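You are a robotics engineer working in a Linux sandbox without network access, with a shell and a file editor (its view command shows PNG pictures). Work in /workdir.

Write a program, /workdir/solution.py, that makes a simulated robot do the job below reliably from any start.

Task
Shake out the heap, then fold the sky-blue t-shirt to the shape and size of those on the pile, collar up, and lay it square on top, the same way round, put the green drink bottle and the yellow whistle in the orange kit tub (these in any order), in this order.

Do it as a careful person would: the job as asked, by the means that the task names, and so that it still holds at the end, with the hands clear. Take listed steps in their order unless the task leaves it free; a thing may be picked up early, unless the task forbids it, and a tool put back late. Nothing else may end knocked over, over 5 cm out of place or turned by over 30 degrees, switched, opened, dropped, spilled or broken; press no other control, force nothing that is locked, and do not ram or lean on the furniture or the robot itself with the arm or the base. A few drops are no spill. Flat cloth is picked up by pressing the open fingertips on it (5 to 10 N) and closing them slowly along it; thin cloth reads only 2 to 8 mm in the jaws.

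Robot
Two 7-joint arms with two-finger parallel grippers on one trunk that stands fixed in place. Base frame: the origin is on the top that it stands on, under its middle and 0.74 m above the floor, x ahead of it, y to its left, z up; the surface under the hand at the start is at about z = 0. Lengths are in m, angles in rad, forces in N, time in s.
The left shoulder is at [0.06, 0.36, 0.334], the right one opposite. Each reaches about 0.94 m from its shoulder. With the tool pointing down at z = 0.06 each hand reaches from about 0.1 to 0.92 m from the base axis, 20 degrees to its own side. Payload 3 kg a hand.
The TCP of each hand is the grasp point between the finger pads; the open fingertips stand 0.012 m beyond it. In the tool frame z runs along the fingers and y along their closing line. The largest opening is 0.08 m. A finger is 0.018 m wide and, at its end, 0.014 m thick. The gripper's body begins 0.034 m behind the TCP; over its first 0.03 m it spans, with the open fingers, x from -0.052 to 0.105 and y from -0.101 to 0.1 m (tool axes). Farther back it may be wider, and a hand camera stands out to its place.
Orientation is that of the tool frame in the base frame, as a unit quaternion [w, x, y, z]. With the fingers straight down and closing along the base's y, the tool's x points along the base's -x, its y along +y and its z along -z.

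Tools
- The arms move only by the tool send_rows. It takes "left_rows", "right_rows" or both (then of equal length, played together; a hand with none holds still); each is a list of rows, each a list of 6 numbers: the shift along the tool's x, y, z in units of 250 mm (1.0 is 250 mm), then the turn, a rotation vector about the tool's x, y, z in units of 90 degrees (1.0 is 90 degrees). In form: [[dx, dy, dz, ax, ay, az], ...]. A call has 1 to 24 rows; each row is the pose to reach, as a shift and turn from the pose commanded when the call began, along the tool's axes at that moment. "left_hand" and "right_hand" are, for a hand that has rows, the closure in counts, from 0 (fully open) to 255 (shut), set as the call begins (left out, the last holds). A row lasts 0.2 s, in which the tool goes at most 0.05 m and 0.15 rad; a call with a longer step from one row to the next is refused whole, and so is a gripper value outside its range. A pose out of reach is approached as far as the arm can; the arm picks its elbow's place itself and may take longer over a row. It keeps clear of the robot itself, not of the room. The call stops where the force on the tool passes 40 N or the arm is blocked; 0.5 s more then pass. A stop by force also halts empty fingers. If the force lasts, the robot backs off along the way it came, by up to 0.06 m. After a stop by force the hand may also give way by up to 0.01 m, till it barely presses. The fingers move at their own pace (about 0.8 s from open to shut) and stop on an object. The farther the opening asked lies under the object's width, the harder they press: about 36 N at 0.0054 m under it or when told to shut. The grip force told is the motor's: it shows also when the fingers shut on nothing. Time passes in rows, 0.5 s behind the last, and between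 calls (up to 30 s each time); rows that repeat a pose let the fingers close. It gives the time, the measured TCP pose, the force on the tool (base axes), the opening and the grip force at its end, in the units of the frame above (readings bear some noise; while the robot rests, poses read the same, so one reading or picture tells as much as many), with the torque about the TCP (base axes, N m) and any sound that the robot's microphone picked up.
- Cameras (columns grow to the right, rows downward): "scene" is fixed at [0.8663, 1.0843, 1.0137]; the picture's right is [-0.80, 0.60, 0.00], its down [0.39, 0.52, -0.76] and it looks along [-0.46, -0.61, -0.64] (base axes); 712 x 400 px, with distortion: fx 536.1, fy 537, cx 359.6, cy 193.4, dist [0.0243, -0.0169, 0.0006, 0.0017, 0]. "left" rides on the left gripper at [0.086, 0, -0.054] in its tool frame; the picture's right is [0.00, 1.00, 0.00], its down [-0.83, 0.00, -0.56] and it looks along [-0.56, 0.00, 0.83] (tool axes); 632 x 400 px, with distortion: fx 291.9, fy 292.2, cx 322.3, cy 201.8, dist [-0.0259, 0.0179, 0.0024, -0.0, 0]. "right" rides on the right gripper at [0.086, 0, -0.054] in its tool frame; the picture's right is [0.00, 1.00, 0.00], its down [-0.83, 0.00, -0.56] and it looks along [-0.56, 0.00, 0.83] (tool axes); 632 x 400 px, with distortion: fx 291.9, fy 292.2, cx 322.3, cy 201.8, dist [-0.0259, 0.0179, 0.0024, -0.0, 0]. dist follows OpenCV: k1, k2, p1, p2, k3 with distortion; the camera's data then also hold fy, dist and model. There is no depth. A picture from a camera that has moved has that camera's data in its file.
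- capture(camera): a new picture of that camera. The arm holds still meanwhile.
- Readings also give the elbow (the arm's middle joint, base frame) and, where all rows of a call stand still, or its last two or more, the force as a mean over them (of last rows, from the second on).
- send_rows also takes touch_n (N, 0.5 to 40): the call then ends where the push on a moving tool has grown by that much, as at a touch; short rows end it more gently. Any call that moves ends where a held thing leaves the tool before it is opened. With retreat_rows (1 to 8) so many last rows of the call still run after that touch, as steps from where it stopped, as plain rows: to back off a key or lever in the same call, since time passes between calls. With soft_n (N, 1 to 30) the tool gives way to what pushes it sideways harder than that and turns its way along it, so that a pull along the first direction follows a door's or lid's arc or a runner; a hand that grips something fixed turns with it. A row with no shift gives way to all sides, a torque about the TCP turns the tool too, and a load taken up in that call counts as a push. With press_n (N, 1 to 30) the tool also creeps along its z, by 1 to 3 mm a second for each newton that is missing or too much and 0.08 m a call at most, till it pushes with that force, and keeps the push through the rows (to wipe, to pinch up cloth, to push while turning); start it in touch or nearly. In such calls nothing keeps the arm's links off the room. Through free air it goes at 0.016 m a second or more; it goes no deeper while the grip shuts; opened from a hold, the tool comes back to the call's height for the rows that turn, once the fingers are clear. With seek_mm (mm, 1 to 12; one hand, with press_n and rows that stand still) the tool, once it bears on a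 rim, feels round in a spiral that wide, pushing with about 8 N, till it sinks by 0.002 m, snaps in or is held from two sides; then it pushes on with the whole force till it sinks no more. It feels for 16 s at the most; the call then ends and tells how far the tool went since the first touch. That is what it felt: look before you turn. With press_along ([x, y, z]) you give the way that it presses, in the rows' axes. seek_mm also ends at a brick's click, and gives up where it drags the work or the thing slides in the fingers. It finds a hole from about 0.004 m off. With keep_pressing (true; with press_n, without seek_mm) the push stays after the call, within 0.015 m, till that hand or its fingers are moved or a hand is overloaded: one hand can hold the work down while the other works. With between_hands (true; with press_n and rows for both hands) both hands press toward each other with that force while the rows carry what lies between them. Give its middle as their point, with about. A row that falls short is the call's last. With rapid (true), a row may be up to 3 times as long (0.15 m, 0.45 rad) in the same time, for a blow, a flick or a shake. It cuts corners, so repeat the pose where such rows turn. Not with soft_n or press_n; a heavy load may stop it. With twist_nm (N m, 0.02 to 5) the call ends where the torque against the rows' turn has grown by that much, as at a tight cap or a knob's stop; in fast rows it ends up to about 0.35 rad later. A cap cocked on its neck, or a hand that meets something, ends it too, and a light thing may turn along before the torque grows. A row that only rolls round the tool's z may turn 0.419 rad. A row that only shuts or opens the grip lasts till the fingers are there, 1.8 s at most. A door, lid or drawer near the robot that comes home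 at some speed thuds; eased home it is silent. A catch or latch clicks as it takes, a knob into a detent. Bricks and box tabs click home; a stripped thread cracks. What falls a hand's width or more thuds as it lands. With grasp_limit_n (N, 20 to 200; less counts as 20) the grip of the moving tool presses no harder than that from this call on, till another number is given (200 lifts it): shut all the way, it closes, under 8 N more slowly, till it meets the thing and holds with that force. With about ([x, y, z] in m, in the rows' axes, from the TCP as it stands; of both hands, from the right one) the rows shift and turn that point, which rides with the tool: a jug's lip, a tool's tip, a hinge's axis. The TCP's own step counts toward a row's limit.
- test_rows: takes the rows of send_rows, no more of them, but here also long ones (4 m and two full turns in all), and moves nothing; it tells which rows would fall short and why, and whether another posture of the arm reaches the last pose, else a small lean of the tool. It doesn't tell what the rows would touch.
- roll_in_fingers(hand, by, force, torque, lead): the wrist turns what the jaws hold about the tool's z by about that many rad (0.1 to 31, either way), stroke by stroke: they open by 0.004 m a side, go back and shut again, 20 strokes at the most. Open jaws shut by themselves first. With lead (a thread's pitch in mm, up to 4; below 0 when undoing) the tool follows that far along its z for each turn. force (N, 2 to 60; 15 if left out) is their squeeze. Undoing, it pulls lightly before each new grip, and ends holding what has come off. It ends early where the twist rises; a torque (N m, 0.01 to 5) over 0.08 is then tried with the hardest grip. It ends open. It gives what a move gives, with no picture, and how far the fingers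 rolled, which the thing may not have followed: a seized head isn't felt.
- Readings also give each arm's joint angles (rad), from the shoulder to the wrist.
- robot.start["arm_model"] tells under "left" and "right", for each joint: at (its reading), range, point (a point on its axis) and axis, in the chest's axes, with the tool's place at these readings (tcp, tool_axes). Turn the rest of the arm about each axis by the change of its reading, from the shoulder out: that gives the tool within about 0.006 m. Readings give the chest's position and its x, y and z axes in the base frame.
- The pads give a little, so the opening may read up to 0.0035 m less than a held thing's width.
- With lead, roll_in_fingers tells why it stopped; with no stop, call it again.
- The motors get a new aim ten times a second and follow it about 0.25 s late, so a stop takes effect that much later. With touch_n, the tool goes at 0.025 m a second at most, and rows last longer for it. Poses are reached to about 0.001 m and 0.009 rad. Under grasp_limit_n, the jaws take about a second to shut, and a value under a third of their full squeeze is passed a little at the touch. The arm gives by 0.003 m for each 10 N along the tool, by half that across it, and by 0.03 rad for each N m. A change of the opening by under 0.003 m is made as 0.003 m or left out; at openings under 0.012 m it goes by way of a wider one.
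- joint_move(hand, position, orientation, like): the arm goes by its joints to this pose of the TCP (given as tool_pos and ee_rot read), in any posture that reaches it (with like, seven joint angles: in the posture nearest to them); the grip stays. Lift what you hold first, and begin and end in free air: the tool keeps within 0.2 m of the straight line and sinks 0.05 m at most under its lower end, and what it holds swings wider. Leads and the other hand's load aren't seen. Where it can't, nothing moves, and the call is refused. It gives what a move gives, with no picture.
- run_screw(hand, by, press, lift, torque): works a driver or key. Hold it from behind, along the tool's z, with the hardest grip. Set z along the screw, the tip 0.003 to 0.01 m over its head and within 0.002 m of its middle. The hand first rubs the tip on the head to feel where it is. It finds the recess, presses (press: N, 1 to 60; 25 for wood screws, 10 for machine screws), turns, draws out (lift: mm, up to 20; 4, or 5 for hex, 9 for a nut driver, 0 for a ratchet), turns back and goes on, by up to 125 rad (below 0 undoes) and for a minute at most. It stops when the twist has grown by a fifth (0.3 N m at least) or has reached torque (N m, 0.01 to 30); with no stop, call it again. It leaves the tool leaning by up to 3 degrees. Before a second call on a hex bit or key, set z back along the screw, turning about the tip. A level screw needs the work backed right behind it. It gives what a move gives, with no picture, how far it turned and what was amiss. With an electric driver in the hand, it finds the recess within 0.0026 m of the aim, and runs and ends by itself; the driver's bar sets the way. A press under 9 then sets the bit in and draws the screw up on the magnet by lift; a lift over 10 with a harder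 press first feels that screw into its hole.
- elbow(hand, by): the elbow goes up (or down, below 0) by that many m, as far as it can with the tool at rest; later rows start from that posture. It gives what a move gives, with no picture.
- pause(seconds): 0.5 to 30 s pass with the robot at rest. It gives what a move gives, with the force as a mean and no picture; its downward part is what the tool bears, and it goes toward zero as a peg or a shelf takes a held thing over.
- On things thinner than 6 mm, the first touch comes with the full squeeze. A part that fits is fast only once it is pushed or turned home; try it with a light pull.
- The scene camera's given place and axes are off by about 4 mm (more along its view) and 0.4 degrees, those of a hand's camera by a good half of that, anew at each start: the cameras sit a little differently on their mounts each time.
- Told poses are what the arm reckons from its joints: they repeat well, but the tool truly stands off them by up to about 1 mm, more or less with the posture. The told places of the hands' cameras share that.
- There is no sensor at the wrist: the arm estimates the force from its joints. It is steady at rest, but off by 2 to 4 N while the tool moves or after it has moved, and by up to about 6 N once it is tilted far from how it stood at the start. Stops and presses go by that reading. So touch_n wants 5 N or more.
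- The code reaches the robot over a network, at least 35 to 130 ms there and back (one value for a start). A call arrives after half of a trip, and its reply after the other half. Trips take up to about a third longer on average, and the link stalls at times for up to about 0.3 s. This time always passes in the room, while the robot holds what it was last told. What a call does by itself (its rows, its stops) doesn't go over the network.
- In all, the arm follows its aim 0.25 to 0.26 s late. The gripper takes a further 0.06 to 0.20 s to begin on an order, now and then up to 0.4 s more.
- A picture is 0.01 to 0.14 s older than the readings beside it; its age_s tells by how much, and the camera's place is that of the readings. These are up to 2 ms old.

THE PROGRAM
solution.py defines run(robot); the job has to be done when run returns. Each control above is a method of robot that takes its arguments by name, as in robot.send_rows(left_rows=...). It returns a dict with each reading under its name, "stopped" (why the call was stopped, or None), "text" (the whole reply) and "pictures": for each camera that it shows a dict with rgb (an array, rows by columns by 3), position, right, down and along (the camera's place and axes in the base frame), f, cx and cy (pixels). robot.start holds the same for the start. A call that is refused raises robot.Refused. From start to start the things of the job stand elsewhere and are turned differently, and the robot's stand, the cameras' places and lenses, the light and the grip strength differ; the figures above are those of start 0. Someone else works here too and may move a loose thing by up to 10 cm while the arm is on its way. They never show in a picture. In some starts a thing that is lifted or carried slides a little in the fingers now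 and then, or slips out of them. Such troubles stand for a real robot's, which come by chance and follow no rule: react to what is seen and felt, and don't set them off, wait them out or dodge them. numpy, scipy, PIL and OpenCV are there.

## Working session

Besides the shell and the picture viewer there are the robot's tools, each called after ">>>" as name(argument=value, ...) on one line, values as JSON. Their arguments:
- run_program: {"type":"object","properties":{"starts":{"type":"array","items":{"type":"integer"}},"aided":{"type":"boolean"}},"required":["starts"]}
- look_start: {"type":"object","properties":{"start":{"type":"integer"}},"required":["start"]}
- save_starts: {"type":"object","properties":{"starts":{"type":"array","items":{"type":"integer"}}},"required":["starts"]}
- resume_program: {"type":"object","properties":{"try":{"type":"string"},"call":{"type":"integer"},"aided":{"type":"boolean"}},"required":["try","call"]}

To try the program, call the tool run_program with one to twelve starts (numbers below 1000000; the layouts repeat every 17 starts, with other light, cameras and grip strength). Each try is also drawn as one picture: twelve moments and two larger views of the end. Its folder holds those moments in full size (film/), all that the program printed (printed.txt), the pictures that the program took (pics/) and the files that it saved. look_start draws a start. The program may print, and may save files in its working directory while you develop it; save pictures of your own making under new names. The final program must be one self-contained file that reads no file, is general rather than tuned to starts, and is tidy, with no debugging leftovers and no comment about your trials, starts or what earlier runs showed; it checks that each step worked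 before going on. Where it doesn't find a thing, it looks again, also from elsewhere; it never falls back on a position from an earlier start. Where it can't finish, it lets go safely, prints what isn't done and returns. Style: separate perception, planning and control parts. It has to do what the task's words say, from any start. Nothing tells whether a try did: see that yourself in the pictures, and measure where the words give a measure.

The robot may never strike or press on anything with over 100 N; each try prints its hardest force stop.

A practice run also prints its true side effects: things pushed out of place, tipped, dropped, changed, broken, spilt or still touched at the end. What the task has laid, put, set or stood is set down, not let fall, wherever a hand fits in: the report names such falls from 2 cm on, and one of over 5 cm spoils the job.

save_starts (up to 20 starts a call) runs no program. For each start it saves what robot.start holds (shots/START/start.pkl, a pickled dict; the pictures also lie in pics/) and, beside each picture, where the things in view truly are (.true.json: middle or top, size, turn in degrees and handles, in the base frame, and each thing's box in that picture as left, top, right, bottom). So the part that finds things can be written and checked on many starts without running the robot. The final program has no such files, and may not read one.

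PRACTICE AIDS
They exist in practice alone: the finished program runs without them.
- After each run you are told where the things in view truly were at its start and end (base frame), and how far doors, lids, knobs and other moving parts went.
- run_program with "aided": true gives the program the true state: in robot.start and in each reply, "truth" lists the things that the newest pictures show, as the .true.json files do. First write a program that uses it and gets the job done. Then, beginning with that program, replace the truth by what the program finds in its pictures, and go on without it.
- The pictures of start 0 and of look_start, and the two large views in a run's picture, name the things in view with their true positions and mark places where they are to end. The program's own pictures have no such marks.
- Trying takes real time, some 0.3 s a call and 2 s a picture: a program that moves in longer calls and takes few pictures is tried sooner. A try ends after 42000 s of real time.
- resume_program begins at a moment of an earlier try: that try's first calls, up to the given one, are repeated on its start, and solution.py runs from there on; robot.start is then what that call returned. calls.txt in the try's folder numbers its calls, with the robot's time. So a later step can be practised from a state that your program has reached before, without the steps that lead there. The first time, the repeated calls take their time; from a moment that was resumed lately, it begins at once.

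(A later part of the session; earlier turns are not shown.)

```bash
cd /workdir; for k in 1 2 3 5 6 7 8 10 12 13 14 16; do echo "== $k"; grep -E "TROUBLE|STOP|out of reach|Error" runs/010_start$k/log.txt | cut -c1-250; tail -1 runs/010_start$k/log.txt | cut -c1-80; done
```

```text
== 1
[15] park_bottle/_transfer/_carry/feel_down t=22.7 real=94 L=[0.216 0.745 0.027] F=[ 1 -2  0] g=0.0517 STOP=stopped in row 14 (left hand): the force on the tool changed by as much as was asked; the commanded pose now lies on the row's line, as far al
[30] spread/_shake_out/_hang_and_lay t=50.8 real=928 L=[ 0.668 -0.027  0.399] F=[-2  0 -1] g=0.0068 R=[ 0.249 -0.025  0.4  ] F=[4 1 1] g=0.0052 STOP=stopped in row 6 (right hand): the force on the tool changed by as much as was asked; the commanded p
[46] fold/_turn_over/g/pinch t=86.7 real=1688 L=[0.217 0.053 0.015] F=[0 1 1] g=0.0339 R=[ 0.391 -0.18   0.015] F=[-1 -1  5] g=0.0335 STOP=stopped in row 5 (left hand): the force on the tool passed its limit at 56 N (the readings are from after the s
[50] fold/_turn_over/g/pinch t=93.0 real=1780 L=[0.216 0.051 0.015] F=[0 0 3] g=0.0341 R=[ 0.393 -0.18   0.015] F=[0 0 5] g=0.0335 STOP=stopped in row 5 (left hand): the force on the tool passed its limit at 54 N (the readings are from after the stop
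TROUBLE an edge does not come into the fingers
      ['stops so far: 2, the hardest at 56 N']
== 2
[14] park_bottle/_transfer/_carry/feel_down t=20.9 real=87 L=[0.26  0.605 0.124] F=[ 0 -1  0] g=0.0398 STOP=stopped in row 16 (left hand): the force on the tool changed by as much as was asked; the commanded pose now lies on the row's line, as far al
[28] spread/_shake_out/_hang_and_lay t=42.4 real=697 L=[0.288 0.005 0.401] F=[ 4 -2  0] g=0.0048 R=[ 0.714 -0.072  0.4  ] F=[-6  2  2] g=0.0048 STOP=stopped in row 7 (left hand): the force on the tool changed by as much as was asked; the commanded po
      ['left hand out of reach, approached as far as the arm can: row 12 (row 12: joint 1 at its end (1 is at the shoulder); short by 0.03 m and 0.175 rad)']
      ['left hand out of reach, approached as far as the arm can: row 1 (row 1: joint 1 at its end (1 is at the shoulder); short by 0.009 m and 0.052 rad)']
TROUBLE an edge does not come into the fingers
[61] travel t=108.7 real=1859 L=[0.37  0.459 0.33 ] F=[ 0 -2  0] g=0.0801 R=[ 0.
== 3
[14] park_bottle/_transfer/_carry/feel_down t=20.2 real=83 L=[0.215 0.656 0.124] F=[ 0  0 -2] g=0.0396 STOP=stopped in row 16 (left hand): the force on the tool changed by as much as was asked; the commanded pose now lies on the row's line, as far al
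[28] spread/_shake_out/_hang_and_lay t=42.9 real=575 L=[ 0.24  -0.059  0.401] F=[4 0 0] g=0.0048 R=[ 0.661 -0.132  0.402] F=[-4  0 -1] g=0.0048 STOP=stopped in row 8 (left hand): the force on the tool changed by as much as was asked; the commanded po
[44] fold/_turn_over/g/pinch t=80.6 real=1449 L=[ 0.192 -0.034  0.016] F=[0 0 2] g=0.0422 R=[ 0.391 -0.254  0.015] F=[-2  0  7] g=0.0414 STOP=stopped in row 1 (right hand): the force on the tool passed its limit at 50 N (the readings are from after t
[53] fold/_turn_over/g/pinch t=96.9 real=1786 L=[0.363 0.208 0.014] F=[-1  0  3] g=0.0422 R=[0.625 0.1   0.017] F=[-1  0  2] g=0.0422 STOP=stopped in row 5 (left hand): the force on the tool passed its limit at 58 N (the readings are from after the s
[58] fold/_turn_over/g/pinch t=105.6 real=1907 L=[0.365 0.208 0.015] F=[-1  1  3] g=0.0422 R=[0.626 0.098 0.017] F=[-1 -1  2] g=0.0422 STOP=stopped in row 1 (left hand): the force on the tool passed its limit at 59 N (the readings are from after the 
[59] fold/_turn_over/g/pinch t=106.2 real=1927 L=[0.365 0.208 0.015] F=[-1  1  4] g=0.0418 R=[0.626 0.098 0.017] F=[-1 -1  0] g=0.0422 STOP=stopped in row 1 (left hand): the force on the tool passed its limit at 48 N (the readings are from after the 
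[61] _turn_over/g/pinch/squeeze t=108.9 real=2007 L=[0.352 0.191 0.016] F=[0 1 4] g=0.0044 R=[0.613 0.082 0.017] F=[0 0 2] g=0.0048 STOP=stopped in row 5 (left hand): the force on the tool passed its limit at 53 N (the readings are from after the sto
      ['stops so far: 5, the hardest at 59 N']
== 5
[19] park_bottle/_transfer/_carry/feel_down t=25.1 real=100 L=[0.215 0.695 0.125] F=[ 0  0 -3] g=0.0396 STOP=stopped in row 16 (left hand): the force on the tool changed by as much as was asked; the commanded pose now lies on the row's line, as far a
[33] spread/_shake_out/_hang_and_lay t=47.9 real=666 L=[0.675 0.102 0.396] F=[-4 -1  0] g=0.0046 R=[0.249 0.105 0.398] F=[ 4 -2  0] g=0.0043 STOP=stopped in row 7 (right hand): the force on the tool changed by as much as was asked; the commanded pose
      ['left hand out of reach, approached as far as the arm can: row 1 (row 1: joint 1 at its end (1 is at the shoulder); short by 0.011 m and 0.0 rad)']
[66] spread/_lay_by_hem/_hang_and_lay/set_down t=91.3 real=1369 L=[0.592 0.042 0.266] F=[ 1  1 -1] g=0.0033 STOP=stopped in row 8 (right hand): the held thing left the tool; the commanded pose is now the measured one
[75] spread/_shake_out/_hang_and_lay t=110.5 real=1879 L=[0.637 0.102 0.4  ] F=[-3  1  3] g=0.0069 R=[0.284 0.103 0.401] F=[ 4 -3  0] g=0.004 STOP=stopped in row 11 (right hand): the force on the tool changed by as much as was asked; the commanded po
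      ['left hand out of reach, approached as far as the arm can: row 14 (row 14: joint 1 at its end (1 is at the shoulder); short by 0.018 m and 0.0 rad)']
      ['left hand out of reach, approached as far as the arm can: row 8 (row 8: the arm would meet the other arm; short by 0.013 m and 0.017 rad)']
[96] spread/_shake_out/_hang_and_lay t=148.5 real=2585 L=[0.662 0.103 0.399] F=[-4  0  0] g=0.004 R=[0.258 0.103 0.402] F=[ 6 -3 -2] g=0.0066 STOP=stopped in row 11 (right hand): the force on the tool changed by as much as was asked; the commanded po
      ['left hand out of reach, approached as far as the arm can: row 14 (row 14: joint 1 at its end (1 is at the shoulder); short by 0.04 m and 0.0 rad)']
      ['left hand out of reach, approached as far as the arm can: row 1 (row 1: joint 1 at its end (1 is at the shoulder); short by 0.04 m and 0.0 rad)']
      ['left hand out of reach, approached as far as the arm can: row 6 (row 6: the arm would meet the other arm; short by 0.034 m and 0.035 rad)']
[118] spread/_shake_out/_hang_and_lay t=194.3 real=3527 L=[0.665 0.104 0.402] F=[-3 -1  1] g=0.0069 R=[0.253 0.103 0.398] F=[ 4 -1  1] g=0.0043 STOP=stopped in row 12 (right hand): the force on the tool changed by as much as was asked; the commanded 
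      ['left hand out of reach, approached as far as the arm can: row 14 (row 14: joint 1 at its end (1 is at the shoulder); short by 0.043 m and 0.0 rad)']
      ['left hand out of reach, approached as far as the arm can: row 1 (row 1: joint 1 at its end (1 is at the shoulder); short by 0.02 m and 0.0 rad)']
[131] _hang_and_lay/g/pinch/squeeze t=217.1 real=3798 L=[ 0.236 -0.085  0.013] F=[ 0 -1  2] g=0.0317 R=[ 0.66  -0.064  0.015] F=[-1  0  2] g=0.0178 STOP=stopped in row 1 (left hand): the force on the tool passed its limit at 49 N (the readings are fr
      ['left hand out of reach, approached as far as the arm can: row 13 (row 13: joint 1 at its end (1 is at the shoulder); short by 0.021 m and 0.0 rad)', 'stops so far: 1, the hardest at 49 N']
      ['left hand out of reach, approached as far as the arm can: row 1 (row 1: joint 1 at its end (1 is at the shoulder); short by 0.011 m and 0.0 rad)', 'stops so far: 1, the hardest at 49 N']
[155] spread/_lay_by_hem/_hang_and_lay/set_down t=261.0 real=4333 L=[0.591 0.04  0.297] F=[2 1 0] g=0.003 STOP=stopped in row 7 (right hand): the held thing left the tool; the commanded pose is now the measured one
[171] spread/_shake_out/_hang_and_lay t=288.9 real=4678 L=[0.657 0.104 0.399] F=[-2  0  0] g=0.0076 R=[0.261 0.104 0.402] F=[ 3 -3  1] g=0.0033 STOP=stopped in row 16 (right hand): the force on the tool changed by as much as was asked; the commanded 
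TROUBLE the shirt does not come to lie flat
      ['stops so far: 1, the hardest at 49 N']
== 6
[14] park_bottle/_transfer/_carry/feel_down t=19.8 real=77 L=[0.215 0.65  0.124] F=[ 1 -1 -2] g=0.04 STOP=stopped in row 16 (left hand): the force on the tool changed by as much as was asked; the commanded pose now lies on the row's line, as far alon
[28] spread/_shake_out/_hang_and_lay t=40.5 real=573 L=[0.25  0.026 0.402] F=[ 5  0 -1] g=0.0055 R=[0.674 0.026 0.4  ] F=[-7  0  1] g=0.0047 STOP=stopped in row 7 (left hand): the force on the tool changed by as much as was asked; the commanded pose 
[35] _lay_by_hem/_hang_and_lay/g/pinch t=57.6 real=1022 L=[ 0.605 -0.007  0.015] F=[0 0 2] g=0.034 R=[0.323 0.018 0.016] F=[-2  0  2] g=0.034 STOP=stopped in row 5 (right hand): the force on the tool passed its limit at 68 N (the readings are from af
      ['right hand out of reach, approached as far as the arm can: row 2 (row 2: joint 1 at its end (1 is at the shoulder); short by 0.018 m and 0.122 rad)', 'stops so far: 1, the hardest at 68 N']
      ['right hand out of reach, approached as far as the arm can: row 1 (row 1: joint 1 at its end (1 is at the shoulder); short by 0.028 m and 0.192 rad)', 'stops so far: 1, the hardest at 68 N']
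      ['stops so far: 1, the hardest at 68 N']
== 7
[14] park_bottle/_transfer/_carry/feel_down t=21.2 real=83 L=[0.216 0.75  0.124] F=[ 0 -1 -3] g=0.04 STOP=stopped in row 16 (left hand): the force on the tool changed by as much as was asked; the commanded pose now lies on the row's line, as far alon
[30] spread/_shake_out/_hang_and_lay t=47.9 real=872 L=[0.676 0.112 0.397] F=[-6 -2 -2] g=0.0051 R=[0.242 0.115 0.402] F=[5 0 0] g=0.0051 STOP=stopped in row 8 (left hand): the force on the tool changed by as much as was asked; the commanded pose now
      ['left hand out of reach, approached as far as the arm can: row 8 (row 8: the arm would meet the other arm; short by 0.027 m and 0.035 rad)']
      ['left hand out of reach, approached as far as the arm can: row 7 (row 7: joint 1 at its end (1 is at the shoulder); short by 0.042 m and 0.035 rad)']
[60] spread/_lay_by_hem/_hang_and_lay/set_down t=117.0 real=2217 L=[0.669 0.043 0.132] F=[ 0 -1  1] g=0.0032 STOP=stopped in row 8 (right hand): the held thing left the tool; the commanded pose is now the measured one
[78] spread/_shake_out/_hang_and_lay t=163.9 real=3697 L=[0.669 0.115 0.4  ] F=[-5 -1  0] g=0.0072 R=[0.253 0.114 0.4  ] F=[ 4  0 -1] g=0.0036 STOP=stopped in row 18 (left hand): the force on the tool changed by as much as was asked; the commanded po
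      ['left hand out of reach, approached as far as the arm can: row 14 (row 14: joint 1 at its end (1 is at the shoulder); short by 0.032 m and 0.0 rad)']
      ['right hand out of reach, approached as far as the arm can: row 1 (row 1: joint 1 at its end (1 is at the shoulder); short by 0.015 m and 0.122 rad)']
      ['right hand out of reach, approached as far as the arm can: row 1 (row 1: joint 1 at its end (1 is at the shoulder); short by 0.025 m and 0.209 rad)']
      ['left hand out of reach, approached as far as the arm can: row 4 (row 4: the arm would meet the other arm; short by 0.057 m and 0.0 rad)']
      ['left hand out of reach, approached as far as the arm can: row 13 (row 13: joint 1 at its end (1 is at the shoulder); short by 0.006 m and 0.0 rad)']
TROUBLE the shirt does not come to lie flat
      ['left hand out of reach, approached as far as the arm can: row 1 (row 1: joint 1 at its end (1 is at the shoulder); short by 0.02 m and 0.0 rad)']
[123] travel t=252.1 real=4712 R=[ 0.372 -0.459  0.329] F=[0 0 0] g=0.0798
== 8
[19] park_bottle/_transfer/_carry/feel_down t=23.4 real=98 L=[0.215 0.645 0.124] F=[ 0 -1 -1] g=0.0396 STOP=stopped in row 16 (left hand): the force on the tool changed by as much as was asked; the commanded pose now lies on the row's line, as far al
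[33] spread/_shake_out/_hang_and_lay t=43.7 real=626 L=[0.278 0.024 0.401] F=[ 4 -1 -3] g=0.0053 R=[ 0.702 -0.05   0.402] F=[-5  2  0] g=0.0048 STOP=stopped in row 7 (right hand): the force on the tool changed by as much as was asked; the commanded p
      ['left hand out of reach, approached as far as the arm can: row 12 (row 12: joint 1 at its end (1 is at the shoulder); short by 0.016 m and 0.087 rad)']
      ['left hand out of reach, approached as far as the arm can: row 1 (row 1: joint 1 at its end (1 is at the shoulder); short by 0.005 m and 0.035 rad)']
[46] _lay_by_hem/_hang_and_lay/g/pinch t=74.5 real=1135 L=[ 0.614 -0.07   0.015] F=[-1  1  0] g=0.0337 R=[0.333 0.004 0.016] F=[0 1 0] g=0.0337 STOP=stopped in row 1 (right hand): the force on the tool passed its limit at 50 N (the readings are from 
[55] fold/_turn_over/g/pinch t=93.7 real=1492 L=[ 0.186 -0.01   0.015] F=[0 1 1] g=0.034 R=[ 0.379 -0.247  0.015] F=[-1  1  1] g=0.0343 STOP=stopped in row 5 (right hand): the force on the tool passed its limit at 78 N (the readings are from after th
      ["right hand out of reach, approached as far as the arm can: row 8 (row 8: the arm would meet the robot's body; short by 0.014 m and 0.0 rad)", 'stops so far: 2, the hardest at 78 N']
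      ['stops so far: 2, the hardest at 78 N']
== 10
[19] park_bottle/_transfer/_carry/feel_down t=23.7 real=95 L=[0.265 0.6   0.126] F=[ 1 -3 -1] g=0.0409 STOP=stopped in row 16 (left hand): the force on the tool changed by as much as was asked; the commanded pose now lies on the row's line, as far al
[31] _drag/g/pinch/squeeze t=36.6 real=224 R=[ 0.346 -0.481  0.017] F=[0 1 4] g=0.0221 STOP=stopped in row 1 (right hand): the force on the tool passed its limit at 50 N (the readings are from after the stop); the commanded pose is now the measured o
[40] _shake_out/_hang_and_lay/g/pinch t=52.4 real=718 L=[0.322 0.116 0.019] F=[ 0 -1  5] g=0.0502 R=[ 0.381 -0.123  0.015] F=[0 0 2] g=0.0502 STOP=stopped in row 5 (right hand): the force on the tool passed its limit at 50 N (the readings are from af
[46] _shake_out/_hang_and_lay/g/pinch t=61.8 real=876 L=[0.318 0.106 0.018] F=[-1  0  6] g=0.0498 R=[ 0.383 -0.123  0.015] F=[2 0 2] g=0.0502 STOP=stopped in row 5 (left hand): the force on the tool passed its limit at 49 N (the readings are from aft
[52] _shake_out/_hang_and_lay/g/pinch t=71.6 real=1040 L=[0.321 0.109 0.018] F=[ 2 -2  4] g=0.0495 R=[ 0.383 -0.122  0.015] F=[ 1 -1  0] g=0.0502 STOP=stopped in row 5 (left hand): the force on the tool passed its limit at 56 N (the readings are from
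[59] _shake_out/_hang_and_lay/g/pinch t=81.2 real=1194 L=[0.323 0.11  0.017] F=[-2  0  8] g=0.0495 R=[ 0.382 -0.125  0.015] F=[1 0 2] g=0.0502 STOP=stopped in row 1 (left hand): the force on the tool passed its limit at 52 N (the readings are from af
[63] spread/_shake_out/_hang_and_lay t=89.0 real=1544 L=[0.271 0.07  0.398] F=[ 5 -3  0] g=0.0073 R=[0.665 0.004 0.399] F=[-3  1  0] g=0.004 STOP=stopped in row 4 (left hand): the force on the tool changed by as much as was asked; the commanded pose 
      ['left hand out of reach, approached as far as the arm can: row 1 (row 1: joint 1 at its end (1 is at the shoulder); short by 0.067 m and 0.035 rad)', 'stops so far: 5, the hardest at 56 N']
[74] spread/_lay_by_hem/_hang_and_lay/set_down t=116.1 real=2121 L=[ 0.58  -0.01   0.212] F=[ 1 -1  0] g=0.0023 STOP=stopped in row 8 (right hand): the held thing left the tool; the commanded pose is now the measured one
      ['right hand out of reach, approached as far as the arm can: row 13 (row 13: joint 1 at its end (1 is at the shoulder); short by 0.006 m and 0.0 rad)', 'stops so far: 5, the hardest at 56 N']
      ['right hand out of reach, approached as far as the arm can: row 1 (row 1: joint 1 at its end (1 is at the shoulder); short by 0.079 m and 0.0 rad)', 'stops so far: 5, the hardest at 56 N']
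      ['right hand out of reach, approached as far as the arm can: row 6 (row 6: joint 1 at its end (1 is at the shoulder); short by 0.024 m and 0.209 rad)', 'stops so far: 5, the hardest at 56 N']
      ['right hand out of reach, approached as far as the arm can: row 1 (row 1: joint 1 at its end (1 is at the shoulder); short by 0.024 m and 0.209 rad)', 'stops so far: 5, the hardest at 56 N']
      ['right hand out of reach, approached as far as the arm can: row 3 (row 3: joint 1 at its end (1 is at the shoulder); short by 0.004 m and 0.0 rad)', 'stops so far: 5, the hardest at 56 N']
      ['right hand out of reach, approached as far as the arm can: row 1 (row 1: joint 1 at its end (1 is at the shoulder); short by 0.087 m and 0.0 rad)', 'stops so far: 5, the hardest at 56 N']
TROUBLE the shirt does not come to lie flat
      ['stops so far: 5, the hardest at 56 N']
== 12
[14] park_bottle/_transfer/_carry/feel_down t=21.1 real=84 L=[0.27  0.596 0.124] F=[ 0  2 -2] g=0.0414 STOP=stopped in row 14 (left hand): the force on the tool changed by as much as was asked; the commanded pose now lies on the row's line, as far al
[28] spread/_shake_out/_hang_and_lay t=43.1 real=601 L=[ 0.256 -0.016  0.4  ] F=[4 1 1] g=0.0045 R=[ 0.684 -0.015  0.4  ] F=[-3 -1  0] g=0.0051 STOP=stopped in row 7 (right hand): the force on the tool changed by as much as was asked; the commanded p
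[36] _lay_by_hem/_hang_and_lay/g/pinch t=61.0 real=1014 L=[ 0.602 -0.04   0.015] F=[0 2 2] g=0.0339 R=[ 0.316 -0.022  0.014] F=[-2 -1  7] g=0.0342 STOP=stopped in row 1 (right hand): the force on the tool passed its limit at 52 N (the readings are fr
      ['left hand out of reach, approached as far as the arm can: row 4 (row 4: the arm would meet the other arm; short by 0.022 m and 0.122 rad)', 'right hand out of reach, approached as far as the arm can: row 4 (row 4: the arm would meet the other
      ['right hand out of reach, approached as far as the arm can: row 1 (row 1: the arm would meet the other arm; short by 0.064 m and 0.087 rad)', 'stops so far: 1, the hardest at 52 N']
      ['stops so far: 1, the hardest at 52 N']
== 13
[19] park_bottle/_transfer/_carry/feel_down t=23.9 real=91 L=[0.31  0.655 0.124] F=[-1  1 -2] g=0.0398 STOP=stopped in row 16 (left hand): the force on the tool changed by as much as was asked; the commanded pose now lies on the row's line, as far al
[34] spread/_shake_out/_hang_and_lay t=50.9 real=828 L=[ 0.243 -0.113  0.403] F=[ 4  1 -1] g=0.0053 R=[ 0.674 -0.114  0.4  ] F=[-3  0 -1] g=0.0048 STOP=stopped in row 7 (left hand): the force on the tool changed by as much as was asked; the commanded
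      ['left hand out of reach, approached as far as the arm can: row 1 (row 1: the arm would meet the other arm; short by 0.034 m and 0.0 rad)']
[36] spread/_shake_out/_hang_and_lay/set_down t=54.9 real=1039 L=[ 0.259 -0.117  0.152] F=[0 0 0] g=0.0049 STOP=stopped in row 9 (left hand): the force on the tool passed its limit at 44 N (the readings are from after the stop); the commanded pose is
[44] _shake_out/_hang_and_lay/g/pinch t=68.0 real=1196 L=[ 0.247 -0.037  0.016] F=[-1  1  3] g=0.05 R=[ 0.341 -0.223  0.019] F=[0 0 5] g=0.05 STOP=stopped in row 5 (right hand): the force on the tool passed its limit at 50 N (the readings are from af
[54] spread/_shake_out/_hang_and_lay t=87.5 real=1741 L=[ 0.268 -0.114  0.399] F=[7 1 0] g=0.0065 R=[ 0.655 -0.114  0.398] F=[-7 -1  0] g=0.0073 STOP=stopped in row 4 (left hand): the force on the tool changed by as much as was asked; the commanded p
      ['left hand out of reach, approached as far as the arm can: row 16 (row 16: the arm would meet the other arm; short by 0.036 m and 0.14 rad)', 'stops so far: 2, the hardest at 50 N']
      ['left hand out of reach, approached as far as the arm can: row 3 (row 3: the arm would meet the other arm; short by 0.021 m and 0.017 rad)', 'stops so far: 2, the hardest at 50 N']
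      ['left hand out of reach, approached as far as the arm can: row 3 (row 3: the arm would meet the other arm; short by 0.061 m and 0.07 rad)', 'stops so far: 2, the hardest at 50 N']
      ['left hand out of reach, approached as far as the arm can: row 10 (row 10: the arm would meet the other arm; short by 0.014 m and 0.017 rad)', 'stops so far: 2, the hardest at 50 N']
[82] spread/_shake_out/_hang_and_lay t=150.2 real=3116 L=[ 0.239 -0.115  0.399] F=[ 4  0 -2] g=0.0049 R=[ 0.682 -0.112  0.399] F=[-5  0  0] g=0.0087 STOP=stopped in row 10 (right hand): the force on the tool changed by as much as was asked; the comma
      ['left hand out of reach, approached as far as the arm can: row 1 (row 1: the arm would meet the other arm; short by 0.07 m and 0.0 rad)', 'stops so far: 2, the hardest at 50 N']
      ['left hand out of reach, approached as far as the arm can: row 1 (row 1: the arm would meet the other arm; short by 0.046 m and 0.0 rad)', 'stops so far: 2, the hardest at 50 N']
      ['left hand out of reach, approached as far as the arm can: row 1 (row 1: the arm would meet the other arm; short by 0.013 m and 0.0 rad)', 'stops so far: 2, the hardest at 50 N']
[117] spread/_shake_out/_hang_and_lay/set_down t=209.1 real=4082 L=[ 0.225 -0.114  0.1  ] F=[-1  1  0] g=0.0029 STOP=stopped in row 9 (right hand): the held thing left the tool; the commanded pose is now the measured one
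      ['left hand out of reach, approached as far as the arm can: row 9 (row 9: the arm would meet the other arm; short by 0.039 m and 0.035 rad)', 'stops so far: 2, the hardest at 50 N']
      ['left hand out of reach, approached as far as the arm can: row 1 (row 1: the arm would meet the other arm; short by 0.006 m and 0.0 rad)', 'stops so far: 2, the hardest at 50 N']
      ['left hand out of reach, approached as far as the arm can: row 2 (row 2: the arm would meet the other arm; short by 0.006 m and 0.0 rad)', 'stops so far: 2, the hardest at 50 N']
TROUBLE the hands cannot get to where they are needed
      ['stops so far: 2, the hardest at 50 N']
== 14
[19] park_bottle/_transfer/_carry/feel_down t=23.8 real=94 L=[0.215 0.75  0.124] F=[ 1  0 -2] g=0.0396 STOP=stopped in row 14 (left hand): the force on the tool changed by as much as was asked; the commanded pose now lies on the row's line, as far al
[33] spread/_shake_out/_hang_and_lay t=49.2 real=815 L=[ 0.672 -0.035  0.402] F=[-4  0 -1] g=0.0051 R=[ 0.245 -0.035  0.399] F=[ 6 -2  2] g=0.0051 STOP=stopped in row 7 (left hand): the force on the tool changed by as much as was asked; the commanded
[81] _shake_out/_hang_and_lay/g/pinch t=144.0 real=2630 L=[0.325 0.207 0.014] F=[ 1 -1  3] g=0.0502 R=[ 0.313 -0.156  0.016] F=[ 0 -1  1] g=0.0497 STOP=stopped in row 5 (left hand): the force on the tool passed its limit at 71 N (the readings are fro
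[90] _hang_and_lay/g/pinch/squeeze t=156.4 real=2790 L=[0.318 0.207 0.012] F=[ 2 -1  1] g=0.0068 R=[ 0.31  -0.154  0.013] F=[ 0 -1  2] g=0.0042 STOP=stopped in row 1 (left hand): the force on the tool passed its limit at 93 N (the readings are from a
      ['right hand out of reach, approached as far as the arm can: row 4 (row 4: the arm would meet the other arm; short by 0.03 m and 0.0 rad)', 'stops so far: 2, the hardest at 93 N']
      ['right hand out of reach, approached as far as the arm can: row 3 (row 3: the arm would meet the other arm; short by 0.024 m and 0.0 rad)', 'stops so far: 2, the hardest at 93 N']
TROUBLE the shirt does not come to lie flat
      ['stops so far: 2, the hardest at 93 N']
== 16
[14] park_bottle/_transfer/_carry/feel_down t=20.5 real=83 L=[0.215 0.651 0.124] F=[0 2 0] g=0.0398 STOP=stopped in row 16 (left hand): the force on the tool changed by as much as was asked; the commanded pose now lies on the row's line, as far along
[28] spread/_shake_out/_hang_and_lay t=47.4 real=820 L=[0.244 0.023 0.4  ] F=[5 2 1] g=0.0047 R=[0.675 0.025 0.399] F=[-4 -1  0] g=0.0052 STOP=stopped in row 8 (left hand): the force on the tool changed by as much as was asked; the commanded pose now
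[43] _lay_by_hem/_hang_and_lay/g/pinch t=87.2 real=1629 L=[0.373 0.228 0.019] F=[0 2 1] g=0.0278 R=[0.196 0.033 0.015] F=[ 0 -1  4] g=0.0275 STOP=stopped in row 5 (right hand): the force on the tool passed its limit at 55 N (the readings are from aft
[50] _hang_and_lay/g/pinch/squeeze t=101.0 real=1799 L=[0.387 0.221 0.015] F=[-1  4  7] g=0.0038 R=[0.197 0.016 0.015] F=[0 0 3] g=0.0032 STOP=stopped in row 5 (left hand): the force on the tool passed its limit at 56 N (the readings are from after t
[65] _turn_over/g/pinch/squeeze t=136.5 real=2414 L=[0.36  0.243 0.015] F=[0 2 8] g=0.0034 R=[0.637 0.121 0.016] F=[0 0 2] g=0.0048 STOP=stopped in row 5 (left hand): the force on the tool passed its limit at 48 N (the readings are from after the sto
      ["left hand out of reach, approached as far as the arm can: row 1 (row 1: the arm would meet the robot's body; short by 0.072 m and 0.07 rad)", 'stops so far: 3, the hardest at 56 N']
      ["left hand out of reach, approached as far as the arm can: row 1 (row 1: the arm would meet the robot's body; short by 0.073 m and 0.07 rad)", 'stops so far: 3, the hardest at 56 N']
[77] look/travel/_repose t=161.9 real=3043 L=[0.298 0.214 0.025] F=[0 0 2] g=0.0797 STOP=stopped (left hand): the force on the tool passed its limit at 51 N (the readings are from after the stop); the commanded pose is now the measured one joint_move
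      ['stops so far: 4, the hardest at 56 N']
```

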